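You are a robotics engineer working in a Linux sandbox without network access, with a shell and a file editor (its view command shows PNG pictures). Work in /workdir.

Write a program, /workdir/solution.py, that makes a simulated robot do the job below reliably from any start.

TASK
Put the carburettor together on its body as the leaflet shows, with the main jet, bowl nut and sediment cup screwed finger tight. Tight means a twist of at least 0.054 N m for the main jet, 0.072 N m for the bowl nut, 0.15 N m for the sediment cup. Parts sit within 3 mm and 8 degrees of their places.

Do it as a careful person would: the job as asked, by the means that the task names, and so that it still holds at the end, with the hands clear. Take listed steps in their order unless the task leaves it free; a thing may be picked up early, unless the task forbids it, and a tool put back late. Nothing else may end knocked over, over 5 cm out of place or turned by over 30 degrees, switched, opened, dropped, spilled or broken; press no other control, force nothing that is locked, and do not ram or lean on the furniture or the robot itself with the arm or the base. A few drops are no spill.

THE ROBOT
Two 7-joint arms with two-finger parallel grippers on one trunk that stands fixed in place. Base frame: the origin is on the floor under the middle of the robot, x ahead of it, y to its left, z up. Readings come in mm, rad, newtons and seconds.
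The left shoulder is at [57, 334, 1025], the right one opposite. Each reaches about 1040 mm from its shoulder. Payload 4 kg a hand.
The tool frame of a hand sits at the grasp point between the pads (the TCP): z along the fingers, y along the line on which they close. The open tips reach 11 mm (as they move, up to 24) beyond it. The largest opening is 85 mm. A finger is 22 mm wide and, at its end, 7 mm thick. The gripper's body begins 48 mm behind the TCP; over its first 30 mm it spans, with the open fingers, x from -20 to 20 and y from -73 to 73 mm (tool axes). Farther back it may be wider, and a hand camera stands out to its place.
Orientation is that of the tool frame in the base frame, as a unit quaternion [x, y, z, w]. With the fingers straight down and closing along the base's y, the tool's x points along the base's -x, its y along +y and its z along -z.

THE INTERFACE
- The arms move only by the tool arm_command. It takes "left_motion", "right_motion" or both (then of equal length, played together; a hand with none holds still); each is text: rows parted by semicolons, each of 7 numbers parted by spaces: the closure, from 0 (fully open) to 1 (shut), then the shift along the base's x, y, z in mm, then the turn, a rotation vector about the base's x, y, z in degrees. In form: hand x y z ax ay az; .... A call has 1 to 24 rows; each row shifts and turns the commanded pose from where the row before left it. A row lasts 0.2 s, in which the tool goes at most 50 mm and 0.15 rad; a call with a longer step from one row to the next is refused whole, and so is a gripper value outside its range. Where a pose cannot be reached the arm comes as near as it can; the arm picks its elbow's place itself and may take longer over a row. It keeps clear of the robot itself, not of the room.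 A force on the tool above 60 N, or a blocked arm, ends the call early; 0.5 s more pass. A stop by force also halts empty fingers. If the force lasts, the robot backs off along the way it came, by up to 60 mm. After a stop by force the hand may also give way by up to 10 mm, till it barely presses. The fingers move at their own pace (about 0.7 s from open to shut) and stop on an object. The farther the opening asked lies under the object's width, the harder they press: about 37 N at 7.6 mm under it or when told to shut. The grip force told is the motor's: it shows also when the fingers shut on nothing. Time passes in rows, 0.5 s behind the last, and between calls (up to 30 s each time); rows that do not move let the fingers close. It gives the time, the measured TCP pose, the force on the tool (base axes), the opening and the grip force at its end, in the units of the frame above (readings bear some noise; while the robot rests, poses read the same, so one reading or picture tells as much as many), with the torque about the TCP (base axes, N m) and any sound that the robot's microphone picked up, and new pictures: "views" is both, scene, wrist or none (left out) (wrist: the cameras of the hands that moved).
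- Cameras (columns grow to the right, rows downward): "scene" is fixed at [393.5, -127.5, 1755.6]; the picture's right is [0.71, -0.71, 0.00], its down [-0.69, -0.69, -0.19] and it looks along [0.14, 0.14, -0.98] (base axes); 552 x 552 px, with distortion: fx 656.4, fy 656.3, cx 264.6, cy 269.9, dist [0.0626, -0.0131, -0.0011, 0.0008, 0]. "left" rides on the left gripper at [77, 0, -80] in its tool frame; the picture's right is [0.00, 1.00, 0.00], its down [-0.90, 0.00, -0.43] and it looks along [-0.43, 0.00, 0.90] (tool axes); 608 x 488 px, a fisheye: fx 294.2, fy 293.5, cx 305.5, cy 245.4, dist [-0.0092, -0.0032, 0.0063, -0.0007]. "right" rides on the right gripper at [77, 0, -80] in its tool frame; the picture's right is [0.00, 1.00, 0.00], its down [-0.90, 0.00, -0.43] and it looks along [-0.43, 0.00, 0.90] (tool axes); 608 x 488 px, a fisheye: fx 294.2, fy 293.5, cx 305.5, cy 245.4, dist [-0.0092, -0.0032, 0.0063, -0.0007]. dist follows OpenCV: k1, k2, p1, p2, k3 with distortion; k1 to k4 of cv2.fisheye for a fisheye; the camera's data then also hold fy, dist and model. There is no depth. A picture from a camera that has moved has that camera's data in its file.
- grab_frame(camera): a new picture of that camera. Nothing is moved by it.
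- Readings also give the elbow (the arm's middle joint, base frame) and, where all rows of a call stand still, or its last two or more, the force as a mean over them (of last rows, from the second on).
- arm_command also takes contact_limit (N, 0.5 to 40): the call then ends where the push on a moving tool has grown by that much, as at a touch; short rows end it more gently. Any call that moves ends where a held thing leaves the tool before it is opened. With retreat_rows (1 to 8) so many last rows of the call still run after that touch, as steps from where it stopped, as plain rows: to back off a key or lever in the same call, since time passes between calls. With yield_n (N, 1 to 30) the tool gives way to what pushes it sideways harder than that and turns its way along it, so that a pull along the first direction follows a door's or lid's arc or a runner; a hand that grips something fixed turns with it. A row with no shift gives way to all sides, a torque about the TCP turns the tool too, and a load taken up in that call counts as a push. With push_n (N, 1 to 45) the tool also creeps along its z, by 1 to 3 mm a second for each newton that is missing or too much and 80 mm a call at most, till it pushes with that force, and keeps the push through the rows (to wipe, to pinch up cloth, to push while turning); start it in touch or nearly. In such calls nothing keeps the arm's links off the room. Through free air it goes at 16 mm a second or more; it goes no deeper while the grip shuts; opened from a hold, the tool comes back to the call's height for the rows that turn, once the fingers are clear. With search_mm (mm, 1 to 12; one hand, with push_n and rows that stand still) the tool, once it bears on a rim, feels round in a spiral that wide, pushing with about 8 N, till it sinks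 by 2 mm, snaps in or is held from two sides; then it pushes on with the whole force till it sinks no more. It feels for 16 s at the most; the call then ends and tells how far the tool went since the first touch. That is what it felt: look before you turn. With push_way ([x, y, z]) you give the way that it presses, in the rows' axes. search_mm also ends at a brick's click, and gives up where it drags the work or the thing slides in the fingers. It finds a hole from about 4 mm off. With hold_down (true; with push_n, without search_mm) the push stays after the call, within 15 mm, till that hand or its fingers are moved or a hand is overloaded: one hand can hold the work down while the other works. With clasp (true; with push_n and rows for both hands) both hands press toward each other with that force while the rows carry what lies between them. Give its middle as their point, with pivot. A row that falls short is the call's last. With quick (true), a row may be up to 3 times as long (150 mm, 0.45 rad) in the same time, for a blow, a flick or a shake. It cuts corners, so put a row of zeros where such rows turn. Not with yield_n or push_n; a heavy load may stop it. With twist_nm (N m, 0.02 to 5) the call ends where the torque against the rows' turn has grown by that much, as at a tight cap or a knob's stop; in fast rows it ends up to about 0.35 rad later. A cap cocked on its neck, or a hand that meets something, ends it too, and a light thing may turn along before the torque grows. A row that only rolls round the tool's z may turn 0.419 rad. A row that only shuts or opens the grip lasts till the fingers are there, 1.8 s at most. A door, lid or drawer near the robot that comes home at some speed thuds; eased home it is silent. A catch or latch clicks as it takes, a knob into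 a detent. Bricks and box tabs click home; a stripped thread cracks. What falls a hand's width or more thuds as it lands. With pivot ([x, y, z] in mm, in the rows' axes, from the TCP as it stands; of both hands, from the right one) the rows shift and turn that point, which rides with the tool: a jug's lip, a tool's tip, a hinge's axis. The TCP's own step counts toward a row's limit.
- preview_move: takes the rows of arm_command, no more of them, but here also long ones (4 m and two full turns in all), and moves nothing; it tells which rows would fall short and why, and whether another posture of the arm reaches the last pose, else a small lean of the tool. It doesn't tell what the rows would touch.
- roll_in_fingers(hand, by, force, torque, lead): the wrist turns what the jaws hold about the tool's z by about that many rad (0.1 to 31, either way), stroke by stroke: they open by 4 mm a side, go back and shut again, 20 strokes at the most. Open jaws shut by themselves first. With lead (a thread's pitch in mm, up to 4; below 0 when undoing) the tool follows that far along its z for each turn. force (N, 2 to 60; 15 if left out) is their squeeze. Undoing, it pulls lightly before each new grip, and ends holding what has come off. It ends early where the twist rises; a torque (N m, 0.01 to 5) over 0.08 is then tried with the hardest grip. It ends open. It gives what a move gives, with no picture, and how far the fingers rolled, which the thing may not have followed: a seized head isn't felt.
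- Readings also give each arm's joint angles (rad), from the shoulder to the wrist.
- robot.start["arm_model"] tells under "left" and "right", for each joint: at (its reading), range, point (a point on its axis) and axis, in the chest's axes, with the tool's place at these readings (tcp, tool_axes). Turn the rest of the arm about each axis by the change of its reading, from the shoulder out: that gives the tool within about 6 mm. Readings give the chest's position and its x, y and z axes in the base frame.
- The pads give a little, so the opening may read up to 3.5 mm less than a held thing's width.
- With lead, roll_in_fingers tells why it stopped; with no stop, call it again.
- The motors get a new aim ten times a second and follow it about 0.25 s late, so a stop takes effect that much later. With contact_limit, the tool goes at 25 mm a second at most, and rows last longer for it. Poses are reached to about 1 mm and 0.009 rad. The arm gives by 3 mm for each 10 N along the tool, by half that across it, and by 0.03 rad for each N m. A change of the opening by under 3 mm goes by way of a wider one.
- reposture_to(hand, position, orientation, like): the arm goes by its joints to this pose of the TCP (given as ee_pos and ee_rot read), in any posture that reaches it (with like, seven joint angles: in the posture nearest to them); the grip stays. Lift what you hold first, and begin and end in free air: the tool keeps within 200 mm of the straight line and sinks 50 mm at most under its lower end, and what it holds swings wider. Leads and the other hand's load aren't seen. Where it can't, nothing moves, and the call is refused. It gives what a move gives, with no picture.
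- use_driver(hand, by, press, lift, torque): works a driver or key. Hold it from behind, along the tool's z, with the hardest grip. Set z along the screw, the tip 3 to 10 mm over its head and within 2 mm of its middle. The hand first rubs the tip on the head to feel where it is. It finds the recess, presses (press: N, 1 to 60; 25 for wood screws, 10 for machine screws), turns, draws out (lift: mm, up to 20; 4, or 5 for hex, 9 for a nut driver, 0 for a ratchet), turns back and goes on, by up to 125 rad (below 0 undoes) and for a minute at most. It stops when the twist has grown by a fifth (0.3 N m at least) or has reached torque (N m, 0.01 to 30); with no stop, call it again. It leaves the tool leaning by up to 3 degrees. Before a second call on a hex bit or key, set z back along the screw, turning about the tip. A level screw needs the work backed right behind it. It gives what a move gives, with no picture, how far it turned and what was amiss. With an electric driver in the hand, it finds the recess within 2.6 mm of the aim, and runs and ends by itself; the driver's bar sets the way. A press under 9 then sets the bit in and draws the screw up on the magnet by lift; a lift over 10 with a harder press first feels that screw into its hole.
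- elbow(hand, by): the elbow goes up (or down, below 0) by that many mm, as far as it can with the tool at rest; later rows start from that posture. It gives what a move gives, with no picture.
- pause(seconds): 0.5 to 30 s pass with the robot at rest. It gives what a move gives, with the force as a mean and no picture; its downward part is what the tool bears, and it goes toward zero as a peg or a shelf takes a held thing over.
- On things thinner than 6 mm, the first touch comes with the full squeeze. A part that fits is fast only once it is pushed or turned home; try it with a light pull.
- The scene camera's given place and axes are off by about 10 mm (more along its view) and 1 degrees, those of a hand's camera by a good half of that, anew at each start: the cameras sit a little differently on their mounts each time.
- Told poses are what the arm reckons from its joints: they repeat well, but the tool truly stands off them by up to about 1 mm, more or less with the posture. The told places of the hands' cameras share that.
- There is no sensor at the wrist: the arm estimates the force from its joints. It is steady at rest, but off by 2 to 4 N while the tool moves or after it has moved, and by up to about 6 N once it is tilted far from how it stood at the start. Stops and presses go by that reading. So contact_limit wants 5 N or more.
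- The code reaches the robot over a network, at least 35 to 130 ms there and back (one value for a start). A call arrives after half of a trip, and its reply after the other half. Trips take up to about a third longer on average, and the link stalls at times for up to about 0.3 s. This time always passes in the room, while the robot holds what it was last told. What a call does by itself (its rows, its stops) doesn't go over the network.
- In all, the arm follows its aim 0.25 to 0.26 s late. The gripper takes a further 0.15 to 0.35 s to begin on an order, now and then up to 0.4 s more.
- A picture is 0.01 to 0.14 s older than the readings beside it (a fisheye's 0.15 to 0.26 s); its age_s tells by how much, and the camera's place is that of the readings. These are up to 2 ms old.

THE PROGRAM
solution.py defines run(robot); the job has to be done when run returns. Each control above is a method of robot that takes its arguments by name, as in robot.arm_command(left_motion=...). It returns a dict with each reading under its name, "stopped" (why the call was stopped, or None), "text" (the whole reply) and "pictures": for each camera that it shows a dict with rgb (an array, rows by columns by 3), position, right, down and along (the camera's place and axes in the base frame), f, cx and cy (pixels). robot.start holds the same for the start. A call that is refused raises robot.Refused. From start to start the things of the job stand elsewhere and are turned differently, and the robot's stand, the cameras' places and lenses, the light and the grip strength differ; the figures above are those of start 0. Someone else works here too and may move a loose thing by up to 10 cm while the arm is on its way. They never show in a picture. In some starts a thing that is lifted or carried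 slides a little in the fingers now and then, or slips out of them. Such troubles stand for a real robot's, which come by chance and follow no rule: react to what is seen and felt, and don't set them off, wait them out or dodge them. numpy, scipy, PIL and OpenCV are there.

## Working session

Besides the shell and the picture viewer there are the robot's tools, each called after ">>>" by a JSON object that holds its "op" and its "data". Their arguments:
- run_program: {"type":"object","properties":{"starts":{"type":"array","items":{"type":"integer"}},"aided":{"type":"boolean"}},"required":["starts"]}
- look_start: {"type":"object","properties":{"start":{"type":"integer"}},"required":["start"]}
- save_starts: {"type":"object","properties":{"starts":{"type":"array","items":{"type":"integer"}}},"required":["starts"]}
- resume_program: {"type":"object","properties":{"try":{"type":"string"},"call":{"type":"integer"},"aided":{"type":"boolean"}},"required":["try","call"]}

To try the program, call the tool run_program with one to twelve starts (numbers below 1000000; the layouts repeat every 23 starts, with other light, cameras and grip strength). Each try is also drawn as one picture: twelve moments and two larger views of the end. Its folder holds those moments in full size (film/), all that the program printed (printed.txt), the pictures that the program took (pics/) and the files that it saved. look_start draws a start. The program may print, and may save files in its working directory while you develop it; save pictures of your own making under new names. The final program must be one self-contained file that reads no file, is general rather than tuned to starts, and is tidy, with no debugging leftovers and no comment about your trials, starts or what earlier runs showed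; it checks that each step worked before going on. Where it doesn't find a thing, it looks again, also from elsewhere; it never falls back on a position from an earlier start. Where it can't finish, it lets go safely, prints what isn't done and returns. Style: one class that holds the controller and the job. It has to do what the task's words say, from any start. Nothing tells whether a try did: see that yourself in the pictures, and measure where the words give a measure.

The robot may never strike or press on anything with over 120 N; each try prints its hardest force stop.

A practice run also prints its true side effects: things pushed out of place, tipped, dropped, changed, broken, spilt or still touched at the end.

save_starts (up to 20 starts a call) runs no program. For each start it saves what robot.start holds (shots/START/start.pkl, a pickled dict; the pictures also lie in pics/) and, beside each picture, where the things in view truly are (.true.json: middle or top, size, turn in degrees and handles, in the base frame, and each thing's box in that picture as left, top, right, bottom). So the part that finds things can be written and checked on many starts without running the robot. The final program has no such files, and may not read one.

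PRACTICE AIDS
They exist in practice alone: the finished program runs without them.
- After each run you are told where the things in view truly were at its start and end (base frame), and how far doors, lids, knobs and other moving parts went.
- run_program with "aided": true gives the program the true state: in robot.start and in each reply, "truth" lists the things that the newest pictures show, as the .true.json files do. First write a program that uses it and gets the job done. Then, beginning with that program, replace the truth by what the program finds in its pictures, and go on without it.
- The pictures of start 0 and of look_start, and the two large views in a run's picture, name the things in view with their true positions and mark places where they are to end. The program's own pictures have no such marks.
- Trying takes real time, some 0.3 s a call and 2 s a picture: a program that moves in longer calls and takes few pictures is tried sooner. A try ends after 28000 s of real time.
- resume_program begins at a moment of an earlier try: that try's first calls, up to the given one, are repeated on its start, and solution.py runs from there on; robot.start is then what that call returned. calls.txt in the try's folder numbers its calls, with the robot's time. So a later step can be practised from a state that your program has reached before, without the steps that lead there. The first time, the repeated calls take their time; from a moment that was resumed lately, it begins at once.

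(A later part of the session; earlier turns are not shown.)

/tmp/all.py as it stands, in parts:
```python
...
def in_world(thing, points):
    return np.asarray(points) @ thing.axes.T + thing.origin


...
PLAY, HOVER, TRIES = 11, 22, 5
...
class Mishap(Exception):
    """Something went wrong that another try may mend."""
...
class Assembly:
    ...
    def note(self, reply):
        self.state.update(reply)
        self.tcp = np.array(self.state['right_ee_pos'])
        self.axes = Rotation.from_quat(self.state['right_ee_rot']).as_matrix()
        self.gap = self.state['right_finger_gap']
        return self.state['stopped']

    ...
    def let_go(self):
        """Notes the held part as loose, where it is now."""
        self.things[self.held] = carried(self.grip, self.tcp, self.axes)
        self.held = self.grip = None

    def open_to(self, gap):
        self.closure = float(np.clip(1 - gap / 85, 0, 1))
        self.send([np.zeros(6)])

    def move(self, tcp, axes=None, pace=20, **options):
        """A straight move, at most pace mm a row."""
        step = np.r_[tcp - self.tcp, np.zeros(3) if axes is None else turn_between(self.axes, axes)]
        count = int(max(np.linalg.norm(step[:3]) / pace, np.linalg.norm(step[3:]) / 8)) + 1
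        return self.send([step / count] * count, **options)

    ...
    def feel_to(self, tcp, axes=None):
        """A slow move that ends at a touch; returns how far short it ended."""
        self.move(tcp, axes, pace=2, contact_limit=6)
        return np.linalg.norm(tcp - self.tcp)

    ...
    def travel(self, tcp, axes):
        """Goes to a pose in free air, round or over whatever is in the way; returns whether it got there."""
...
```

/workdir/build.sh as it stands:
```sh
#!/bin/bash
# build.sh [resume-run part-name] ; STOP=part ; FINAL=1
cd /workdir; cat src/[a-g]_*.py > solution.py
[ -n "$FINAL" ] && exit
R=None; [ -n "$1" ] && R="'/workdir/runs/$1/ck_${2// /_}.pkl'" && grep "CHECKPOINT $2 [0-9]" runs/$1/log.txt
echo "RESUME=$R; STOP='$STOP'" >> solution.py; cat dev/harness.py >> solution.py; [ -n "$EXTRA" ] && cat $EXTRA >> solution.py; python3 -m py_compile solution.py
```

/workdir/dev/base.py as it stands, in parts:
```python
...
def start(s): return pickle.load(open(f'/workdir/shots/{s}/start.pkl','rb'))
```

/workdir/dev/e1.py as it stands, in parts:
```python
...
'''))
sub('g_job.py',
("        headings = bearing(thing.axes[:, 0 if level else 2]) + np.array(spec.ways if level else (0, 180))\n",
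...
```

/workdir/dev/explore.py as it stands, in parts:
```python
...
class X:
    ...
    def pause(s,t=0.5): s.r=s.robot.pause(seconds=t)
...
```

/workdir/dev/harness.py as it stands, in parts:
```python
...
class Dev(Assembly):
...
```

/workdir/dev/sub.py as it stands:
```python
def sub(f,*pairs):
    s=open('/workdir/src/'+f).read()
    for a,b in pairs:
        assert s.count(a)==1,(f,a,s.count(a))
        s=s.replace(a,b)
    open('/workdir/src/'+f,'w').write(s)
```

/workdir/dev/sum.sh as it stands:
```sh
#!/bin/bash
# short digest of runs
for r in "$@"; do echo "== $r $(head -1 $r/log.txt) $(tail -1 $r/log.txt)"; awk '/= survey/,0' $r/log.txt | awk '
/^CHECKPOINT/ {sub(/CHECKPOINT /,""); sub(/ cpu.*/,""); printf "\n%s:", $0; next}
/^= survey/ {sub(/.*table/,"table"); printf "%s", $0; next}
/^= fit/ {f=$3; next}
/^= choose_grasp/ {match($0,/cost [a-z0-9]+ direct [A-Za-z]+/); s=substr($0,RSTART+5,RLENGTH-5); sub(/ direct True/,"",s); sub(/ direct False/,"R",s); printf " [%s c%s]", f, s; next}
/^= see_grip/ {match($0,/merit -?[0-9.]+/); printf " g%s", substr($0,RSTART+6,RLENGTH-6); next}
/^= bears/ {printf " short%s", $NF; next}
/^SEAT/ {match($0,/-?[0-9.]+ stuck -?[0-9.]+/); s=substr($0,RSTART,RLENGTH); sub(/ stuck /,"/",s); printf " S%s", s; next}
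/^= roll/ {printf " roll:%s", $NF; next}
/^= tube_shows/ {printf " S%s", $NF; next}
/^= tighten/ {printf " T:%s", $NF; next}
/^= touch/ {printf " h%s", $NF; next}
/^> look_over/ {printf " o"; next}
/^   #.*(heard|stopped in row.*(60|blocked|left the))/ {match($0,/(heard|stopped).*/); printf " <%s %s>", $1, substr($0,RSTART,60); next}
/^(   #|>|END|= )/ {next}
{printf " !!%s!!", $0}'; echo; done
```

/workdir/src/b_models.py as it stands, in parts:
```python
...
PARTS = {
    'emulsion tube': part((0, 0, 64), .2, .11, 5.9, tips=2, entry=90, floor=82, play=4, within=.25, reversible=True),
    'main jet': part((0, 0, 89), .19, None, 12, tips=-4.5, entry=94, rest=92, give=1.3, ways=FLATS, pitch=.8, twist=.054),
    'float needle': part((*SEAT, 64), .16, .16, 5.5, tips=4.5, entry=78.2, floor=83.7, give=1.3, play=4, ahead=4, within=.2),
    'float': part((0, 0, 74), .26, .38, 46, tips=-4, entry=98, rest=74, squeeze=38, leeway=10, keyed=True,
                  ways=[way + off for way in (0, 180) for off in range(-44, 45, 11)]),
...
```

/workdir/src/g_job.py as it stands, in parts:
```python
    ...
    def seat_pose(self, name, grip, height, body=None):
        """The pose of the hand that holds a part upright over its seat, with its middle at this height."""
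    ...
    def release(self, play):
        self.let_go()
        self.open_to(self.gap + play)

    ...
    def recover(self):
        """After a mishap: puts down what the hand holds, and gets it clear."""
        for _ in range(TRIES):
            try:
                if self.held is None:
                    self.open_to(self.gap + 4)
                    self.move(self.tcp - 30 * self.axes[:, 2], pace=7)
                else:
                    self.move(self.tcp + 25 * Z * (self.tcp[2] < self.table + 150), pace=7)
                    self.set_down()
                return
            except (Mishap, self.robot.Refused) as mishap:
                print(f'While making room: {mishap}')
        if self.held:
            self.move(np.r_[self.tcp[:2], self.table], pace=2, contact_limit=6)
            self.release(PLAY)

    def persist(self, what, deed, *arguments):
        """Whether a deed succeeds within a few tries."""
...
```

```bash
cd /workdir && cat > dev/e.py <<'E'
from sub import sub
sub('g_job.py',('''        if self.held:
            self.move(np.r_[self.tcp[:2], self.table], pace=2, contact_limit=6)
            self.release(PLAY)
''','''        if self.held:
            self.let_go()
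            self.feel_to(np.r_[self.tcp[:2], self.table])
            self.open_to(self.gap + PLAY)
'''))
E
python3 dev/e.py; cat > dev/chaos.py <<'E'

MAXM=14
_insert=Dev.insert
def insert(s,name):
    if not hasattr(s,'drops'):
        s.rng=np.random.default_rng(int(abs(sum(s.robot.start['right_ee_pos'])*10+s.mount.sum()*1000)))
        w=np.array([{'fibre washer':5,'cup seal':3,'bowl seal':3,'hinge pin':2,'emulsion tube':.3,'float needle':.5}.get(n,1) for n in PARTS])
        s.drops=list(s.rng.choice(list(PARTS),3,False,w/w.sum())); print('DROPS',s.drops)
    if name in s.drops:
        s.drops.remove(name)
        if s.rng.random()<.7:
            goal=s.seat_pose(name,s.grip,PARTS[name].entry+HOVER)[0]; share=s.rng.uniform(.15,.7)
            point=s.tcp+share*(goal-s.tcp); point[2]=goal[2]-s.rng.uniform(0,40)
            if np.linalg.norm((point-in_world(s.things['body'],[25,0,0]))[:2])>110: s.travel(point,s.axes)
        s.let_go(); s.things[name].origin[2]=s.table+10
        s.open_to(s.gap+25); s.note(s.robot.pause(seconds=2)); s.open_to(0 if s.gap<35 else s.gap)
        raise Mishap('FORCED DROP')
    return _insert(s,name)
Dev.insert=insert
E
EXTRA=dev/chaos.py ./build.sh; pgrep -f mem.txt; ps aux | head -20 | cut -c1-150
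```

```text
USER       PID %CPU %MEM    VSZ   RSS TTY      STAT START   TIME COMMAND
root         1  0.3  0.3  67208 14148 ?        S<Ll Dec23   3:02 /process_api --firecracker-init --addr 0.0.0.0:2024 --max-ws-buffer-size 32768 --bloc
root         2  0.0  0.0      0     0 ?        S    Dec23   0:00 [kthreadd]
root         3  0.0  0.0      0     0 ?        S    Dec23   0:00 [pool_workqueue_release]
root         4  0.0  0.0      0     0 ?        I<   Dec23   0:00 [kworker/R-rcu_gp]
root         5  0.0  0.0      0     0 ?        I<   Dec23   0:00 [kworker/R-sync_wq]
root         6  0.0  0.0      0     0 ?        I<   Dec23   0:00 [kworker/R-kvfree_rcu_reclaim]
root         7  0.0  0.0      0     0 ?        I<   Dec23   0:00 [kworker/R-slub_flushwq]
root         8  0.0  0.0      0     0 ?        I<   Dec23   0:00 [kworker/R-netns]
root        10  0.0  0.0      0     0 ?        I<   Dec23   0:00 [kworker/0:0H-kblockd]
root        13  0.0  0.0      0     0 ?        I<   Dec23   0:00 [kworker/R-mm_percpu_wq]
root        14  0.0  0.0      0     0 ?        S    Dec23   0:00 [ksoftirqd/0]
root        15  0.0  0.0      0     0 ?        I    Dec23   0:06 [rcu_preempt]
root        16  0.0  0.0      0     0 ?        S    Dec23   0:00 [rcu_exp_par_gp_kthread_worker/0]
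root        17  0.0  0.0      0     0 ?        S    Dec23   0:00 [rcu_exp_gp_kthread_worker]
root        18  0.0  0.0      0     0 ?        S    Dec23   0:00 [migration/0]
root        19  0.0  0.0      0     0 ?        I<   Dec23   0:00 [kworker/R-vmap_drain]
root        20  0.0  0.0      0     0 ?        I<   Dec23   0:00 [kworker/R-vmap_drain_helpers]
root        21  0.0  0.0      0     0 ?        S    Dec23   0:00 [cpuhp/0]
root        22  0.0  0.0      0     0 ?        S    Dec23   0:00 [cpuhp/1]
```

>>> {"op": "run_program", "data": {"starts": [46,47,49,53,54,56,57,58,60,61,62], "aided": true}}

```text
start 46: the program ran to its end; ended at 1703 s after 841 calls; force stops 0; side effects: none; picture: runs/045_start46/film.png
truly, at the start (base frame, mm): emulsion tube middle [422.0, 52.0, 750.0], turned -122.0 degrees; float needle middle [626.0, 99.0, 750.0], turned 8.0 degrees; float middle [588.0, 326.0, 748.0], turned 97.0 degrees; hinge pin middle [555.0, -14.0, 755.0], turned -43.0 degrees; bowl seal middle [727.0, -135.0, 759.0], turned -6.0 degrees; float bowl middle [642.0, -67.0, 755.0], turned 49.0 degrees; fibre washer middle [470.0, 152.0, 761.0], turned -45.0 degrees; fuel strainer middle [609.0, 23.0, 746.0], turned -43.0 degrees; cup seal middle [527.0, 96.0, 761.0], turned -45.0 degrees; main jet middle [554.0, -69.0, 754.0], turned -46.0 degrees; bowl nut middle [537.0, 186.0, 745.0], turned 21.0 degrees; sediment cup middle [846.0, -128.0, 756.0], turned 52.0 degrees; jet board middle [466.0, 119.0, 750.0], turned -45.0 degrees; notched rest middle [555.0, -14.0, 747.0], turned -43.0 degrees; seal board middle [727.0, -135.0, 749.0], turned -6.0 degrees
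truly, at the end (base frame, mm): float middle [680.0, 35.0, 814.0], turned -48.0 degrees; bowl seal middle [678.0, 35.0, 801.0], turned 44.0 degrees; float bowl middle [678.0, 35.0, 817.0], turned 71.0 degrees; fibre washer middle [679.0, 36.0, 833.0], turned -154.0 degrees; fuel strainer middle [727.0, -12.0, 811.0], turned -114.0 degrees; cup seal middle [727.0, -12.0, 801.0], turned -44.0 degrees; main jet middle [679.0, 35.0, 829.0], turned -44.0 degrees; bowl nut middle [679.0, 35.0, 840.0], turned -134.0 degrees; sediment cup middle [727.0, -13.0, 819.0], turned 158.0 degrees; seal board middle [727.0, -135.0, 749.0], turned -6.0 degrees; carburettor leaflet middle [826.0, 163.0, 873.0], turned -44.0 degrees; notched rest middle [555.0, -14.0, 747.0], turned -43.0 degrees; jet board middle [466.0, 120.0, 750.0], turned -45.0 degrees

start 47: the program ran to its end; ended at 1740 s after 807 calls; force stops 0; side effects: none; picture: runs/045_start47/film.png
truly, at the start (base frame, mm): emulsion tube middle [601.0, -49.0, 750.0], turned 122.0 degrees; float needle middle [568.0, -97.0, 750.0], turned 54.0 degrees; float middle [678.0, 240.0, 748.0], turned -143.0 degrees; hinge pin middle [667.0, -152.0, 755.0], turned -68.0 degrees; bowl seal middle [728.0, -239.0, 759.0], turned -36.0 degrees; float bowl middle [929.0, -261.0, 755.0], turned 102.0 degrees; fibre washer middle [545.0, 90.0, 761.0], turned -41.0 degrees; fuel strainer middle [663.0, 7.0, 751.0], turned 42.0 degrees; cup seal middle [605.0, 38.0, 761.0], turned -41.0 degrees; main jet middle [447.0, -14.0, 754.0], turned 110.0 degrees; bowl nut middle [502.0, -79.0, 745.0], turned 21.0 degrees; sediment cup middle [851.0, -319.0, 756.0], turned -124.0 degrees; jet board middle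 [543.0, 58.0, 750.0], turned -41.0 degrees; notched rest middle [666.0, -152.0, 747.0], turned -68.0 degrees; seal board middle [728.0, -239.0, 749.0], turned -36.0 degrees
truly, at the end (base frame, mm): emulsion tube middle [714.0, -71.0, 804.0], turned 150.0 degrees; float needle middle [703.0, -82.0, 804.0], turned -98.0 degrees; float middle [714.0, -70.0, 814.0], turned -44.0 degrees; bowl seal middle [713.0, -71.0, 801.0], turned 42.0 degrees; float bowl middle [714.0, -70.0, 817.0], turned 53.0 degrees; fibre washer middle [714.0, -70.0, 833.0], turned -49.0 degrees; fuel strainer middle [762.0, -119.0, 811.0], turned 96.0 degrees; cup seal middle [762.0, -118.0, 801.0], turned -107.0 degrees; main jet middle [714.0, -71.0, 829.0], turned 134.0 degrees; bowl nut middle [714.0, -71.0, 840.0], turned -149.0 degrees; sediment cup middle [762.0, -119.0, 819.0], turned -168.0 degrees; carburettor leaflet middle [914.0, -7.0, 873.0], turned -47.0 degrees; notched rest middle [666.0, -152.0, 747.0], turned -68.0 degrees; seal board middle [728.0, -239.0, 749.0], turned -36.0 degrees; jet board middle [543.0, 56.0, 750.0], turned -41.0 degrees; door middle [188.0, 754.0, 999.0], turned to 0.0 degrees (shut 0.0, open 100.0)
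truly, parts that move: door turns from 0 (shut) to 100 (open) degrees: 0 at the start, 0 to 0 on the way, 0 at the end; door lever turns from 0 (shut) to 40 (open) degrees: -0 at the start, -0 to -0 on the way, -0 at the end

start 49: the program ran to its end; ended at 1226 s after 245 calls; force stops 0; side effects: none; picture: runs/045_start49/film.png
truly, at the start (base frame, mm): emulsion tube middle [499.0, -98.0, 750.0], turned -17.0 degrees; float needle middle [494.0, -67.0, 750.0], turned -62.0 degrees; float middle [456.0, -37.0, 748.0], turned 134.0 degrees; hinge pin middle [553.0, -53.0, 755.0], turned -18.0 degrees; bowl seal middle [732.0, -252.0, 759.0], turned -60.0 degrees; float bowl middle [840.0, -161.0, 755.0], turned -100.0 degrees; fibre washer middle [495.0, 130.0, 761.0], turned -41.0 degrees; fuel strainer middle [606.0, -67.0, 751.0], turned -116.0 degrees; cup seal middle [556.0, 78.0, 761.0], turned -41.0 degrees; main jet middle [607.0, 16.0, 754.0], turned 131.0 degrees; bowl nut middle [362.0, 70.0, 745.0], turned -141.0 degrees; sediment cup middle [831.0, -270.0, 756.0], turned -127.0 degrees; light switch rocker middle [662.0, 379.0, 1243.0], turned to 7.0 degrees (shut -7.0, open 7.0); jet board middle [493.0, 98.0, 750.0], turned -41.0 degrees; door lever middle [357.0, 585.0, 1021.0], turned to -0.0 degrees (shut 0.0, open 40.0); notched rest middle [552.0, -54.0, 747.0], turned -18.0 degrees
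truly, at the end (base frame, mm): emulsion tube middle [679.0, -36.0, 804.0], turned -11.0 degrees; float needle middle [494.0, -67.0, 750.0], turned -62.0 degrees; float middle [456.0, -37.0, 748.0], turned 134.0 degrees; hinge pin middle [553.0, -53.0, 755.0], turned -18.0 degrees; bowl seal middle [732.0, -252.0, 759.0], turned -60.0 degrees; float bowl middle [840.0, -161.0, 755.0], turned -100.0 degrees; fibre washer middle [495.0, 130.0, 761.0], turned -41.0 degrees; fuel strainer middle [606.0, -67.0, 751.0], turned -116.0 degrees; cup seal middle [556.0, 78.0, 761.0], turned -41.0 degrees; main jet middle [679.0, -35.0, 829.0], turned -165.0 degrees; bowl nut middle [362.0, 70.0, 745.0], turned -141.0 degrees; sediment cup middle [831.0, -270.0, 756.0], turned -127.0 degrees; door lever middle [357.0, 585.0, 1021.0], turned to -0.0 degrees (shut 0.0, open 40.0); seal board middle [732.0, -252.0, 749.0], turned -60.0 degrees; light switch rocker middle [662.0, 379.0, 1243.0], turned to 7.0 degrees (shut -7.0, open 7.0); carburettor leaflet middle [846.0, 62.0, 873.0], turned -45.0 degrees
truly, parts that move: light switch rocker turns from -7 (shut) to 7 (open) degrees: 7 at the start, 7 to 7 on the way, 7 at the end; door lever turns from 0 (shut) to 40 (open) degrees: -0 at the start, -0 to -0 on the way, -0 at the end

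start 53: the program ran to its end; ended at 3597 s after 1307 calls; force stops 0; side effects: none; picture: runs/045_start53/film.png
truly, at the start (base frame, mm): emulsion tube middle [319.0, -562.0, 750.0], turned -171.0 degrees; float needle middle [296.0, -590.0, 750.0], turned -152.0 degrees; float middle [215.0, -338.0, 748.0], turned -40.0 degrees; hinge pin middle [253.0, -452.0, 755.0], turned -63.0 degrees; bowl seal middle [299.0, -674.0, 759.0], turned -122.0 degrees; float bowl middle [370.0, -792.0, 755.0], turned 159.0 degrees; fibre washer middle [376.0, -285.0, 761.0], turned -90.0 degrees; fuel strainer middle [320.0, -510.0, 751.0], turned 162.0 degrees; cup seal middle [376.0, -365.0, 761.0], turned -90.0 degrees; main jet middle [429.0, -355.0, 754.0], turned -96.0 degrees; bowl nut middle [330.0, -445.0, 745.0], turned 110.0 degrees; sediment cup middle [264.0, -512.0, 756.0], turned 36.0 degrees; door lever middle [616.0, 162.0, 1021.0], turned to -0.0 degrees (shut 0.0, open 40.0); carburettor leaflet middle [573.0, -444.0, 873.0], turned -93.0 degrees; notched rest middle [253.0, -452.0, 747.0], turned -63.0 degrees; seal board middle [299.0, -674.0, 749.0], turned -122.0 degrees
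truly, at the end (base frame, mm): emulsion tube middle [405.0, -505.0, 804.0], turned -148.0 degrees; float needle middle [387.0, -506.0, 815.0], turned 57.0 degrees; float middle [215.0, -338.0, 748.0], turned -40.0 degrees; hinge pin middle [253.0, -452.0, 755.0], turned -63.0 degrees; bowl seal middle [299.0, -674.0, 759.0], turned -122.0 degrees; float bowl middle [370.0, -792.0, 755.0], turned 159.0 degrees; fibre washer middle [376.0, -285.0, 761.0], turned -90.0 degrees; fuel strainer middle [320.0, -510.0, 751.0], turned 162.0 degrees; cup seal middle [376.0, -365.0, 761.0], turned -90.0 degrees; main jet middle [405.0, -505.0, 829.0], turned -149.0 degrees; bowl nut middle [330.0, -445.0, 745.0], turned 110.0 degrees; sediment cup middle [264.0, -512.0, 756.0], turned 36.0 degrees; carburettor leaflet middle [575.0, -445.0, 873.0], turned -94.0 degrees; notched rest middle [253.0, -452.0, 747.0], turned -63.0 degrees; seal board middle [299.0, -674.0, 749.0], turned -122.0 degrees; jet board middle [350.0, -305.0, 750.0], turned -90.0 degrees
truly, parts that move: door lever turns from 0 (shut) to 40 (open) degrees: -0 at the start, -0 to -0 on the way, -0 at the end; door turns from 0 (shut) to 100 (open) degrees: 0 at the start, 0 to 0 on the way, 0 at the end

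start 54: the program ran to its end; ended at 1780 s after 880 calls; force stops 0; side effects: none; picture: runs/045_start54/film.png
truly, at the start (base frame, mm): emulsion tube middle [408.0, -367.0, 750.0], turned 164.0 degrees; float needle middle [282.0, -715.0, 750.0], turned -64.0 degrees; float middle [435.0, -437.0, 748.0], turned -93.0 degrees; hinge pin middle [292.0, -578.0, 755.0], turned -70.0 degrees; bowl seal middle [344.0, -813.0, 759.0], turned -98.0 degrees; float bowl middle [511.0, -880.0, 755.0], turned -126.0 degrees; fibre washer middle [356.0, -355.0, 761.0], turned -90.0 degrees; fuel strainer middle [474.0, -512.0, 751.0], turned -28.0 degrees; cup seal middle [356.0, -435.0, 761.0], turned -90.0 degrees; main jet middle [361.0, -531.0, 760.0], turned 67.0 degrees; bowl nut middle [230.0, -463.0, 745.0], turned 161.0 degrees; sediment cup middle [248.0, -629.0, 756.0], turned -10.0 degrees; carburettor leaflet middle [594.0, -570.0, 873.0], turned -90.0 degrees; door lever middle [616.0, 111.0, 1021.0], turned to -0.0 degrees (shut 0.0, open 40.0); light switch rocker middle [686.0, -250.0, 1243.0], turned to 7.0 degrees (shut -7.0, open 7.0); jet board middle [330.0, -375.0, 750.0], turned -90.0 degrees
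truly, at the end (base frame, mm): emulsion tube middle [405.0, -555.0, 804.0], turned 170.0 degrees; float needle middle [389.0, -555.0, 804.0], turned -12.0 degrees; float middle [405.0, -555.0, 814.0], turned -90.0 degrees; hinge pin middle [385.0, -555.0, 819.0], turned -90.0 degrees; bowl seal middle [405.0, -554.0, 801.0], turned 17.0 degrees; float bowl middle [405.0, -554.0, 817.0], turned -77.0 degrees; fibre washer middle [405.0, -555.0, 833.0], turned -94.0 degrees; fuel strainer middle [405.0, -623.0, 811.0], turned 162.0 degrees; cup seal middle [405.0, -623.0, 801.0], turned -163.0 degrees; main jet middle [405.0, -555.0, 829.0], turned 149.0 degrees; bowl nut middle [405.0, -555.0, 840.0], turned 171.0 degrees; sediment cup middle [405.0, -623.0, 819.0], turned 34.0 degrees; carburettor leaflet middle [594.0, -570.0, 873.0], turned -90.0 degrees; notched rest middle [292.0, -578.0, 747.0], turned -70.0 degrees; seal board middle [344.0, -813.0, 749.0], turned -98.0 degrees; jet board middle [330.0, -375.0, 750.0], turned -90.0 degrees
truly, parts that move: door lever turns from 0 (shut) to 40 (open) degrees: -0 at the start, -0 to -0 on the way, -0 at the end; light switch rocker turns from -7 (shut) to 7 (open) degrees: 7 at the start, 7 to 7 on the way, 7 at the end; door turns from 0 (shut) to 100 (open) degrees: 0 at the start, 0 to 0 on the way, 0 at the end

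start 56: the program ran to its end; ended at 3453 s after 1281 calls; force stops 0; side effects: none; picture: runs/045_start56/film.png
truly, at the start (base frame, mm): emulsion tube middle [511.0, 166.0, 750.0], turned -95.0 degrees; float needle middle [851.0, -111.0, 750.0], turned -92.0 degrees; float middle [560.0, 185.0, 748.0], turned -46.0 degrees; hinge pin middle [533.0, -109.0, 755.0], turned -84.0 degrees; bowl seal middle [636.0, -171.0, 759.0], turned -24.0 degrees; float bowl middle [930.0, -239.0, 755.0], turned -176.0 degrees; fibre washer middle [498.0, 100.0, 761.0], turned -47.0 degrees; fuel strainer middle [563.0, 86.0, 751.0], turned -58.0 degrees; cup seal middle [553.0, 41.0, 761.0], turned -47.0 degrees; main jet middle [378.0, 226.0, 754.0], turned 133.0 degrees; bowl nut middle [585.0, 231.0, 745.0], turned -156.0 degrees; sediment cup middle [812.0, -269.0, 756.0], turned 52.0 degrees; jet board middle [493.0, 67.0, 750.0], turned -47.0 degrees; notched rest middle [533.0, -109.0, 747.0], turned -84.0 degrees; seal board middle [636.0, -171.0, 749.0], turned -24.0 degrees; carburettor leaflet middle [823.0, 87.0, 873.0], turned -45.0 degrees
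truly, at the end (base frame, mm): float middle [680.0, -36.0, 814.0], turned -48.0 degrees; hinge pin middle [665.0, -50.0, 819.0], turned -46.0 degrees; bowl seal middle [679.0, -35.0, 801.0], turned 41.0 degrees; float bowl middle [679.0, -35.0, 817.0], turned 125.0 degrees; fibre washer middle [679.0, -35.0, 833.0], turned -51.0 degrees; fuel strainer middle [727.0, -84.0, 811.0], turned 35.0 degrees; cup seal middle [727.0, -83.0, 801.0], turned -75.0 degrees; main jet middle [679.0, -35.0, 829.0], turned 135.0 degrees; bowl nut middle [679.0, -35.0, 840.0], turned -62.0 degrees; sediment cup middle [727.0, -83.0, 819.0], turned -21.0 degrees; carburettor leaflet middle [823.0, 87.0, 873.0], turned -45.0 degrees; seal board middle [636.0, -171.0, 749.0], turned -24.0 degrees; notched rest middle [533.0, -109.0, 747.0], turned -84.0 degrees; jet board middle [490.0, 62.0, 750.0], turned -49.0 degrees

start 57: the program ran to its end; ended at 2258 s after 1010 calls; force stops 0; side effects: none; picture: runs/045_start57/film.png
truly, at the start (base frame, mm): emulsion tube middle [334.0, -376.0, 743.0], turned -166.0 degrees; float needle middle [469.0, -263.0, 750.0], turned -2.0 degrees; float middle [243.0, -289.0, 748.0], turned 140.0 degrees; hinge pin middle [321.0, -444.0, 755.0], turned -104.0 degrees; bowl seal middle [379.0, -690.0, 759.0], turned -72.0 degrees; float bowl middle [255.0, -535.0, 755.0], turned -82.0 degrees; fibre washer middle [394.0, -252.0, 761.0], turned -90.0 degrees; fuel strainer middle [461.0, -320.0, 751.0], turned 100.0 degrees; cup seal middle [395.0, -332.0, 761.0], turned -90.0 degrees; main jet middle [316.0, -496.0, 754.0], turned 37.0 degrees; bowl nut middle [466.0, -195.0, 745.0], turned 102.0 degrees;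 sediment cup middle [419.0, -596.0, 756.0], turned 38.0 degrees; door lever middle [616.0, 211.0, 1021.0], turned to -0.0 degrees (shut 0.0, open 40.0); carburettor leaflet middle [598.0, -423.0, 873.0], turned -90.0 degrees; notched rest middle [320.0, -444.0, 747.0], turned -104.0 degrees; jet board middle [368.0, -273.0, 750.0], turned -90.0 degrees
truly, at the end (base frame, mm): emulsion tube middle [405.0, -455.0, 804.0], turned 146.0 degrees; float middle [404.0, -455.0, 814.0], turned -91.0 degrees; hinge pin middle [385.0, -456.0, 819.0], turned 90.0 degrees; bowl seal middle [405.0, -455.0, 801.0], turned -80.0 degrees; float bowl middle [405.0, -454.0, 817.0], turned -36.0 degrees; fibre washer middle [405.0, -454.0, 833.0], turned -107.0 degrees; fuel strainer middle [405.0, -523.0, 811.0], turned 51.0 degrees; cup seal middle [397.0, -327.0, 761.0], turned -98.0 degrees; main jet middle [405.0, -455.0, 829.0], turned 30.0 degrees; bowl nut middle [405.0, -455.0, 840.0], turned 142.0 degrees; sediment cup middle [419.0, -596.0, 756.0], turned 38.0 degrees; seal board middle [379.0, -690.0, 749.0], turned -72.0 degrees; door middle [616.0, 500.0, 999.0], turned to 0.0 degrees (shut 0.0, open 100.0); door lever middle [616.0, 211.0, 1021.0], turned to -0.0 degrees (shut 0.0, open 40.0)
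truly, parts that move: door lever turns from 0 (shut) to 40 (open) degrees: -0 at the start, -0 to -0 on the way, -0 at the end; door turns from 0 (shut) to 100 (open) degrees: 0 at the start, 0 to 0 on the way, 0 at the end

start 58: the program ran to its end; ended at 1404 s after 699 calls; force stops 0; side effects: none; picture: runs/045_start58/film.png
truly, at the start (base frame, mm): emulsion tube middle [401.0, -39.0, 750.0], turned -113.0 degrees; float needle middle [570.0, 40.0, 750.0], turned 80.0 degrees; float middle [547.0, 134.0, 748.0], turned -174.0 degrees; hinge pin middle [594.0, -60.0, 755.0], turned -47.0 degrees; bowl seal middle [776.0, -238.0, 759.0], turned -40.0 degrees; float bowl middle [892.0, -325.0, 755.0], turned -118.0 degrees; fibre washer middle [488.0, 33.0, 761.0], turned -43.0 degrees; fuel strainer middle [827.0, -360.0, 751.0], turned 88.0 degrees; cup seal middle [547.0, -21.0, 761.0], turned -43.0 degrees; main jet middle [488.0, -120.0, 754.0], turned -155.0 degrees; bowl nut middle [695.0, -286.0, 745.0], turned 20.0 degrees; sediment cup middle [648.0, -225.0, 756.0], turned -144.0 degrees; door lever middle [357.0, 514.0, 1021.0], turned to -0.0 degrees (shut 0.0, open 40.0); jet board middle [485.0, 0.0, 750.0], turned -43.0 degrees; notched rest middle [594.0, -60.0, 747.0], turned -47.0 degrees
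truly, at the end (base frame, mm): float middle [679.0, -106.0, 814.0], turned -45.0 degrees; bowl seal middle [679.0, -106.0, 801.0], turned 48.0 degrees; float bowl middle [679.0, -106.0, 817.0], turned -168.0 degrees; fibre washer middle [679.0, -106.0, 833.0], turned -49.0 degrees; fuel strainer middle [727.0, -154.0, 811.0], turned 134.0 degrees; cup seal middle [727.0, -154.0, 801.0], turned -25.0 degrees; main jet middle [679.0, -106.0, 829.0], turned -165.0 degrees; bowl nut middle [679.0, -106.0, 840.0], turned -52.0 degrees; sediment cup middle [727.0, -154.0, 819.0], turned -130.0 degrees; carburettor leaflet middle [851.0, -26.0, 873.0], turned -42.0 degrees; seal board middle [776.0, -238.0, 749.0], turned -40.0 degrees; door lever middle [357.0, 514.0, 1021.0], turned to -0.0 degrees (shut 0.0, open 40.0); notched rest middle [593.0, -60.0, 747.0], turned -47.0 degrees; jet board middle [485.0, 0.0, 750.0], turned -43.0 degrees; door middle [153.0, 718.0, 999.0], turned to 0.0 degrees (shut 0.0, open 100.0)
truly, parts that move: door lever turns from 0 (shut) to 40 (open) degrees: -0 at the start, -0 to -0 on the way, -0 at the end; door turns from 0 (shut) to 100 (open) degrees: 0 at the start, 0 to 0 on the way, 0 at the end

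start 60: the program ran to its end; ended at 1248 s after 579 calls; force stops 0; side effects: none; picture: runs/045_start60/film.png
truly, at the start (base frame, mm): emulsion tube middle [532.0, 168.0, 750.0], turned 159.0 degrees; float needle middle [370.0, 53.0, 750.0], turned 162.0 degrees; float middle [580.0, 133.0, 748.0], turned -49.0 degrees; hinge pin middle [580.0, -42.0, 755.0], turned -60.0 degrees; bowl seal middle [814.0, -193.0, 759.0], turned -25.0 degrees; float bowl middle [612.0, -130.0, 755.0], turned -72.0 degrees; fibre washer middle [487.0, 114.0, 761.0], turned -55.0 degrees; fuel strainer middle [640.0, 53.0, 751.0], turned -140.0 degrees; cup seal middle [533.0, 49.0, 761.0], turned -55.0 degrees; main jet middle [430.0, -31.0, 754.0], turned 70.0 degrees; bowl nut middle [318.0, 110.0, 745.0], turned -114.0 degrees; sediment cup middle [863.0, -318.0, 756.0], turned 96.0 degrees; notched rest middle [579.0, -42.0, 747.0], turned -60.0 degrees; jet board middle [477.0, 83.0, 750.0], turned -55.0 degrees; door lever middle [357.0, 585.0, 1021.0], turned to -0.0 degrees (shut 0.0, open 40.0); seal board middle [814.0, -193.0, 749.0], turned -25.0 degrees
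truly, at the end (base frame, mm): float middle [678.0, -35.0, 814.0], turned -43.0 degrees; hinge pin middle [590.0, -59.0, 745.0], turned -55.0 degrees; bowl seal middle [814.0, -193.0, 759.0], turned -25.0 degrees; float bowl middle [612.0, -130.0, 755.0], turned -72.0 degrees; fibre washer middle [487.0, 114.0, 761.0], turned -55.0 degrees; fuel strainer middle [640.0, 53.0, 751.0], turned -140.0 degrees; cup seal middle [533.0, 49.0, 761.0], turned -55.0 degrees; main jet middle [679.0, -35.0, 829.0], turned 75.0 degrees; bowl nut middle [318.0, 110.0, 745.0], turned -114.0 degrees; sediment cup middle [863.0, -318.0, 756.0], turned 96.0 degrees; carburettor leaflet middle [820.0, 98.0, 873.0], turned -45.0 degrees; notched rest middle [579.0, -42.0, 747.0], turned -60.0 degrees; door lever middle [357.0, 585.0, 1021.0], turned to -0.0 degrees (shut 0.0, open 40.0); seal board middle [814.0, -193.0, 749.0], turned -25.0 degrees; jet board middle [477.0, 83.0, 750.0], turned -55.0 degrees; door middle [153.0, 789.0, 999.0], turned to 0.0 degrees (shut 0.0, open 100.0)
truly, parts that move: door lever turns from 0 (shut) to 40 (open) degrees: -0 at the start, -0 to -0 on the way, -0 at the end; door turns from 0 (shut) to 100 (open) degrees: 0 at the start, 0 to 0 on the way, 0 at the end

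start 61: the program ran to its end; ended at 4251 s after 1051 calls; force stops 7, the hardest at 62 N; side effects: none; picture: runs/045_start61/film.png
truly, at the start (base frame, mm): emulsion tube middle [341.0, 5.0, 750.0], turned 178.0 degrees; float needle middle [404.0, -235.0, 750.0], turned 27.0 degrees; float middle [550.0, 188.0, 748.0], turned -171.0 degrees; hinge pin middle [320.0, -35.0, 755.0], turned -113.0 degrees; bowl seal middle [321.0, -228.0, 759.0], turned -105.0 degrees; float bowl middle [574.0, -437.0, 755.0], turned -168.0 degrees; fibre washer middle [461.0, 100.0, 761.0], turned -92.0 degrees; fuel strainer middle [385.0, -75.0, 751.0], turned 87.0 degrees; cup seal middle [458.0, 20.0, 761.0], turned -92.0 degrees; main jet middle [462.0, -18.0, 746.0], turned -147.0 degrees; bowl nut middle [349.0, 167.0, 745.0], turned 102.0 degrees; sediment cup middle [346.0, -97.0, 756.0], turned -87.0 degrees; jet board middle [434.0, 82.0, 750.0], turned -92.0 degrees; carburettor leaflet middle [621.0, -141.0, 873.0], turned -87.0 degrees; seal board middle [321.0, -228.0, 749.0], turned -105.0 degrees; notched rest middle [319.0, -35.0, 747.0], turned -113.0 degrees
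truly, at the end (base frame, mm): emulsion tube middle [455.0, -105.0, 804.0], turned 124.0 degrees; float needle middle [439.0, -105.0, 804.0], turned 11.0 degrees; float middle [503.0, -17.0, 763.0], turned -48.0 degrees; hinge pin middle [320.0, -35.0, 755.0], turned -113.0 degrees; bowl seal middle [321.0, -228.0, 759.0], turned -105.0 degrees; float bowl middle [574.0, -437.0, 755.0], turned -168.0 degrees; fibre washer middle [461.0, 100.0, 761.0], turned -92.0 degrees; fuel strainer middle [385.0, -75.0, 751.0], turned 87.0 degrees; cup seal middle [458.0, 20.0, 761.0], turned -92.0 degrees; main jet middle [455.0, -105.0, 829.0], turned 150.0 degrees; bowl nut middle [349.0, 167.0, 745.0], turned 102.0 degrees; sediment cup middle [346.0, -97.0, 756.0], turned -87.0 degrees; carburettor leaflet middle [621.0, -141.0, 873.0], turned -87.0 degrees
truly, parts that move: door lever turns from 0 (shut) to 40 (open) degrees: -0 at the start, -0 to -0 on the way, -0 at the end

start 62: the program ran to its end; ended at 1512 s after 724 calls; force stops 0; side effects: none; picture: runs/045_start62/film.png
truly, at the start (base frame, mm): emulsion tube middle [340.0, -436.0, 750.0], turned -72.0 degrees; float needle middle [484.0, -218.0, 750.0], turned -63.0 degrees; float middle [302.0, -278.0, 748.0], turned 2.0 degrees; hinge pin middle [318.0, -377.0, 755.0], turned -67.0 degrees; bowl seal middle [343.0, -641.0, 759.0], turned -78.0 degrees; float bowl middle [298.0, -503.0, 755.0], turned 134.0 degrees; fibre washer middle [426.0, -235.0, 761.0], turned -90.0 degrees; fuel strainer middle [376.0, -138.0, 751.0], turned 49.0 degrees; cup seal middle [426.0, -315.0, 761.0], turned -90.0 degrees; main jet middle [499.0, -331.0, 754.0], turned 18.0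 degrees; bowl nut middle [519.0, -548.0, 747.0], turned -97.0 degrees; sediment cup middle [517.0, -664.0, 756.0], turned -82.0 degrees; carburettor leaflet middle [644.0, -470.0, 873.0], turned -90.0 degrees; seal board middle [343.0, -641.0, 749.0], turned -78.0 degrees; jet board middle [400.0, -255.0, 750.0], turned -90.0 degrees; door lever middle [666.0, 211.0, 1021.0], turned to -0.0 degrees (shut 0.0, open 40.0)
truly, at the end (base frame, mm): emulsion tube middle [455.0, -455.0, 804.0], turned -56.0 degrees; float middle [456.0, -455.0, 814.0], turned -90.0 degrees; hinge pin middle [435.0, -455.0, 819.0], turned -90.0 degrees; bowl seal middle [455.0, -456.0, 801.0], turned 2.0 degrees; float bowl middle [455.0, -455.0, 817.0], turned 170.0 degrees; fibre washer middle [455.0, -455.0, 833.0], turned -5.0 degrees; fuel strainer middle [455.0, -523.0, 811.0], turned 32.0 degrees; cup seal middle [455.0, -523.0, 801.0], turned -91.0 degrees; main jet middle [455.0, -455.0, 829.0], turned -30.0 degrees; bowl nut middle [455.0, -455.0, 840.0], turned 134.0 degrees; sediment cup middle [455.0, -523.0, 819.0], turned -56.0 degrees; carburettor leaflet middle [644.0, -470.0, 873.0], turned -90.0 degrees; seal board middle [343.0, -641.0, 749.0], turned -78.0 degrees; notched rest middle [318.0, -378.0, 747.0], turned -67.0 degrees; jet board middle [400.0, -255.0, 750.0], turned -90.0 degrees
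truly, parts that move: door lever turns from 0 (shut) to 40 (open) degrees: -0 at the start, -0 to -0 on the way, -0 at the end
```

```bash
cd /workdir; grep -h DROPS runs/045_*/log.txt; dev/sum.sh runs/045_* | grep -v "^table" | grep "==\|!!\|<#" | cut -c1-700
```

```text
DROPS [np.str_('float bowl'), np.str_('fibre washer'), np.str_('bowl seal')]
DROPS [np.str_('float needle'), np.str_('cup seal'), np.str_('bowl seal')]
DROPS [np.str_('float'), np.str_('fibre washer'), np.str_('hinge pin')]
DROPS [np.str_('float needle'), np.str_('bowl seal'), np.str_('float bowl')]
DROPS [np.str_('bowl seal'), np.str_('cup seal'), np.str_('fibre washer')]
DROPS [np.str_('emulsion tube'), np.str_('cup seal'), np.str_('fuel strainer')]
DROPS [np.str_('float'), np.str_('main jet'), np.str_('cup seal')]
DROPS [np.str_('sediment cup'), np.str_('float bowl'), np.str_('main jet')]
DROPS [np.str_('hinge pin'), np.str_('fibre washer'), np.str_('float')]
DROPS [np.str_('fibre washer'), np.str_('cup seal'), np.str_('float')]
DROPS [np.str_('bowl seal'), np.str_('fibre washer'), np.str_('fuel strainer')]
== runs/045_start46 BEGIN 07:29:04 END cpu 302 real 3162
emulsion tube 56: [0.39 c2] g0.26 !!DROPS [np.str_('float bowl'), np.str_('fibre washer'), np.str_('bowl seal')]!! g0.21 g0.18 STrue
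float needle 147: [0.37 c1] g0.36 g0.36 !!float needle: it has slid in the fingers!! [0.30 c0] g0.31 g0.27 g0.09 S0.25/0.17
bowl seal 375: [0.66 c16] g0.51 !!bowl seal: FORCED DROP!! [0.64 c26] g0.51 g0.41 g0.44 S0.55/0.52
float bowl 467: [0.43 c2] g0.30 !!float bowl: FORCED DROP!! [0.45 c2] g0.29 g0.27 g0.28 S0.46/0.45
fibre washer 530: [0.58 c0] g0.52 !!fibre washer: FORCED DROP!! [0.45 c31] [0.45 c192R] g0.47 g0.51 g0.49 S0.55/0.54
sediment cup 767: [0.57 c55R] g0.33 [0.41 c6] g0.31 g0.19 g0.19 roll:True T:True h0.29 !!The carburettor is together.!!
== runs/045_start47 BEGIN 07:27:29 END cpu 426 real 3535
emulsion tube 56: [0.40 c0] g0.31 !!DROPS [np.str_('float needle'), np.str_('cup seal'), np.str_('bowl seal')]!! g0.24 g0.19 STrue
float needle 137: [0.35 c0] g0.40 !!float needle: FORCED DROP!! [0.28 c64R] g0.11 [0.36 c0] g0.30 g0.35 g0.10 S0.19/0.18
bowl seal 327: [0.66 c16] g0.59 !!bowl seal: FORCED DROP!! [0.66 c36] !!bowl seal: the fingers missed it!! <#370 stopped in row 3 (right hand): the held thing left the tool;> [0.68 c25] g0.57 g0.59 g0.58 S0.53/0.54
cup seal 626: [0.61 c0] g0.56 !!cup seal: FORCED DROP!! o o o o [0.40 c36] g0.43 g0.43 g0.40 !!cup seal: it slipped out of the fingers!! S0.45/0.39
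sediment cup 715: o [0.57 c65R] g0.41 [0.40 c4] g0.33 g0.24 g0.22 roll:True T:True h0.29 !!The carburettor is together.!!
== runs/045_start49 BEGIN 07:27:32 END cpu 944 real 3342
emulsion tube 55: [0.41 c0] g0.17 !!DROPS [np.str_('float'), np.str_('fibre washer'), np.str_('hinge pin')]!! g0.16 g0.14 g0.18 STrue
main jet 98: [0.34 c1] g0.12 g0.14 g0.15 roll:True T:True h5.05 !!main jet: its thread did not catch!! o o o o o o o o o o o o o o o o o o o o o o o o o o o o !!main jet: it is not to be found!! !!Not put in: main jet, float needle, float, hinge pin, bowl seal, float bowl, fibre washer, bowl nut, fuel strainer, cup seal, sediment cup!!
== runs/045_start53 BEGIN 07:27:31 END cpu 1807 real 6709
emulsion tube 60: [0.38 c0] g0.32 !!DROPS [np.str_('float needle'), np.str_('bowl seal'), np.str_('float bowl')]!! g0.24 g0.22 STrue
float needle 153: [0.27 c0] g0.28 !!float needle: FORCED DROP!! [0.28 c142R] g0.06 [0.28 c132R] g0.20 [0.27 c132R] g0.26 [0.28 c62R] !!float needle: it has been moved!! [0.28 c66R] g0.09 [0.23 c0] g0.06 g0.10 g0.04 S-0.04/-0.08 S-0.08/-0.07 !!float needle: it is not in its seat!! S-0.02/0.02 S-0.05/-0.01 o o o o [0.18 c76R] !!float needle: the fingers missed it!! o o o o o o o o o o o o o o o o o o o o o o o o [0.30 c99R] !!float needle: the fingers missed it!! o o o o o o o o o o o o o o [-0.63 c64R] !!float needle: the fingers missed it!! [0.19 c67R] !!float needle: it has been moved!! o o o o [0.16 c61R] !!float needle: the fingers missed it!! [0.16 c76R] !!float needle: the fingers misse
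== runs/045_start54 BEGIN 07:28:13 END cpu 371 real 3385
emulsion tube 57: [0.36 c0] g0.26 !!DROPS [np.str_('bowl seal'), np.str_('cup seal'), np.str_('fibre washer')]!! g0.15 g0.16 STrue
main jet 91: [0.24 c57R] !!main jet: it has been moved!! [0.28 c72R] !!main jet: it has been moved!! [0.28 c71R] g0.17 [0.30 c1] g0.12 g0.20 g0.16 short1.5 g0.19 short1.7 g0.20 short1.7 g0.18 short1.6 g0.18 short2.2 g0.11 short2.2 g0.16 short2.9 !!main jet: it has slid in the fingers!! [0.28 c1] g0.12 g0.18 g0.18 roll:True T:True h0.50
bowl seal 425: [0.65 c16] g0.60 !!bowl seal: FORCED DROP!! [0.53 c32] g0.57 g0.54 g0.53 S0.54/0.55
fibre washer 546: [0.55 c0] g0.42 !!fibre washer: FORCED DROP!! [0.40 c3] g0.38 g0.35 g0.32 S0.49/0.48
cup seal 750: [0.60 c0] g0.53 !!cup seal: FORCED DROP!! o [0.58 c23] g0.34 g0.45 g0.40 short2.4 S0.37/0.48
sediment cup 831: [0.35 c0] g0.25 g0.19 g0.19 roll:True T:True h0.00 !!The carburettor is together.!!
== runs/045_start56 BEGIN 07:29:01 END cpu 1444 real 6126
emulsion tube 55: [0.36 c0] g0.22 !!DROPS [np.str_('emulsion tube'), np.str_('cup seal'), np.str_('fuel strainer')]!! <#77 heard: thud> !!emulsion tube: FORCED DROP!! o [0.30 c309R] [0.30 c309R] [0.31 c128R] [0.31 c70R] g0.16 [0.34 c0] g0.28 g0.20 g0.22 STrue
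float needle 217: [0.29 c62R] g0.25 [0.36 c1] g0.38 g0.30 !!float needle: it has slid in the fingers!! [0.29 c62R] g0.18 [0.31 c0] g0.35 g0.31 g0.03 S0.23/0.12
fuel strainer 658: [0.33 c15] g0.29 !!fuel strainer: FORCED DROP!! o [0.29 c151R] [0.29 c73R] g0.26 [0.30 c42R] [0.30 c62R] g0.20 [0.39 c0] g0.31 g0.27 g0.26 S0.36/0.38
cup seal 776: [0.61 c0] g0.57 !!cup seal: FORCED DROP!! o o o o o o o o o o o o o o o o o o o o o o [0.28 c29] [0.28 c178R] <#922 stopped in row 5 (right hand): the held thing left the tool;> !!cup seal: it slipped out of the fingers!! o [0.31 c30] [0.31 c177R] !!cup seal: the fingers missed it!! o o o o o o o o o o o o o o o o o o o o o o o o o o o o [0.00 c30] [0.00 c177R] <#1087 stopped in row 5 (right hand): the held thing left the tool;> !!cup seal: it slipped out of the fingers!! [0.47 c36] [0.47 c275R] g0.57 g0.49 g0.45 g0.34 !!cup seal: it met something over its seat!! [0.60 c21] g0.61 g0.48 g0.46 g0.15 S0.44/0.43
sediment cup 1197: [0.41 c46R] g0.31 [0.38 c0] g0.28 g0.21 g0.22 short0.0 roll:True T:True h0.40 !!The carburettor is together.!!
== runs/045_start57 BEGIN 07:28:09 END cpu 853 real 4668
emulsion tube 57: [0.27 c132R] [0.27 c134R] g0.11 [0.30 c62R] [0.30 c131R] g0.21 [0.39 c0] g0.17 !!DROPS [np.str_('float'), np.str_('main jet'), np.str_('cup seal')]!! g0.15 g0.19 STrue
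main jet 145: [0.30 c1] g0.21 !!main jet: FORCED DROP!! [0.34 c1] g0.20 g0.19 g0.19 roll:True T:True h-0.20
float needle 216: [0.30 c1] g0.34 !!float needle: it has slid in the fingers!! [0.29 c0] g0.31 g0.11 g0.13 S0.24/0.25
float 283: [0.48 c58R] g0.44 [0.57 c3] g0.55 !!float: FORCED DROP!! [0.34 c15] g0.27 g0.35 g0.35 short25.5 g0.35 short25.9 g0.36 short25.4 g0.36 short25.2 g0.38 short24.8 g0.38 short25.6 g0.37 short25.4 g0.37 short25.5 !!float: it does not go in!! [0.54 c2] g0.53 g0.49 g0.52 short-0.0 S0.55/0.54
bowl seal 505: [0.65 c16] g0.56 g0.46 g0.46 S0.10/0.13 S0.11/0.15 !!bowl seal: it is not in its seat!! S0.10/0.14 S0.10/0.15 o o o o [0.65 c23] g0.63 g0.52 g0.54 S0.57/0.56
cup seal 854: [0.61 c0] g0.61 !!cup seal: FORCED DROP!! [0.35 cinf direct None] [0.35 cinf direct None] !!cup seal: the hand cannot get at it!! [0.40 c36] [0.40 c187R] <#907 stopped in row 5 (right hand): the held thing left the tool;> !!cup seal: it slipped out of the fingers!! o o o o o o o o o o o o o o o o o o o o o o o o o o o o !!cup seal: it is not to be found!! !!Not put in: cup seal, sediment cup!!
== runs/045_start58 BEGIN 07:29:02 END cpu 195 real 2550
emulsion tube 56: [0.36 c0] g0.24 !!DROPS [np.str_('sediment cup'), np.str_('float bowl'), np.str_('main jet')]!! g0.13 g0.12 STrue
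main jet 94: [0.32 c1] g0.19 !!main jet: FORCED DROP!! [0.30 c1] g0.22 g0.19 g0.17 roll:True T:True h0.20
float bowl 358: [0.47 c60R] g0.50 [0.43 c0] g0.33 !!float bowl: FORCED DROP!! [0.44 c0] g0.35 g0.34 g0.32 S0.43/0.40
sediment cup 624: [0.38 c0] g0.24 !!sediment cup: FORCED DROP!! [0.35 c0] g0.28 g0.21 g0.18 roll:True T:True h0.10 !!The carburettor is together.!!
== runs/045_start60 BEGIN 07:27:32 END cpu 521 real 2776
emulsion tube 55: [0.38 c0] g0.32 !!DROPS [np.str_('hinge pin'), np.str_('fibre washer'), np.str_('float')]!! g0.24 g0.26 STrue
float 173: [0.51 c8] g0.61 !!float: FORCED DROP!! o [0.30 c120R] g0.19 [0.24 c42R] g0.46 [0.54 c3] g0.55 g0.52 g0.50 short8.8 g0.52 S0.51/0.51
hinge pin 305: [0.25 c0] g0.32 !!hinge pin: FORCED DROP!! o [0.16 c146R] !!hinge pin: the fingers missed it!! o [0.16 cinf direct None] !!hinge pin: the hand cannot get at it!! [0.18 cinf direct None] !!hinge pin: the hand cannot get at it!! [0.21 cinf direct None] !!hinge pin: the hand cannot get at it!! o o o o o o o [0.25 c36] !!hinge pin: the fingers missed it!! [0.27 c36] !!hinge pin: the fingers missed it!! [0.26 c51] !!hinge pin: the fingers missed it!! [0.27 c11] !!hinge pin: the fingers missed it!! [0.26 c36] !!hinge pin: the fingers missed it!! !!Not put in: hinge pin, bowl seal, float bowl, fibre washer, bowl nut, fuel strainer, cup seal, sediment cup!!
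== runs/045_start61 BEGIN 07:28:10 END cpu 4319 real 9324
emulsion tube 57: [0.35 c0] g0.17 !!DROPS [np.str_('fibre washer'), np.str_('cup seal'), np.str_('float')]!! g0.28 g0.20 STrue
float 255: [0.37 c3] g0.48 !!float: FORCED DROP!! o o o o o o o o o o o o o o o o o o o o o o o o o <#504 stopped in row 23 (right hand): the arm was blocked > !!float: the hand was stopped on its way!! o <#508 stopped in row 13 (right hand): the force on the tool passed> !!float: the hand was stopped on its way!! o <#512 stopped in row 4 (right hand): the force on the tool passed > !!float: the hand was stopped on its way!! o <#516 stopped in row 3 (right hand): the force on the tool passed > !!float: the hand was stopped on its way!! o o o o o o o o o o o o o o o o o o o <#694 stopped in row 20 (right hand): the force on the tool passed> !!float: the hand was stopped on its way!! o o o o o
== runs/045_start62 BEGIN 07:28:14 END cpu 331 real 2947
emulsion tube 57: [0.34 c0] g0.28 !!DROPS [np.str_('bowl seal'), np.str_('fibre washer'), np.str_('fuel strainer')]!! g0.18 g0.21 STrue
bowl seal 249: [0.65 c16] g0.59 !!bowl seal: FORCED DROP!! [0.65 c33] g0.55 g0.46 g0.39 S0.55/0.56
fibre washer 382: [0.55 c1] g0.44 !!fibre washer: FORCED DROP!! [0.40 c25] [0.40 c188R] g0.43 g0.35 g0.35 short0.8 S0.52/0.52
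fuel strainer 559: [0.36 c0] g0.30 !!fuel strainer: FORCED DROP!! [0.32 c0] g0.28 g0.27 g0.27 short0.0 S0.36/0.37
sediment cup 665: [0.35 c0] g0.19 g0.19 g0.17 short0.5 roll:True T:True h0.30 !!The carburettor is together.!!
```

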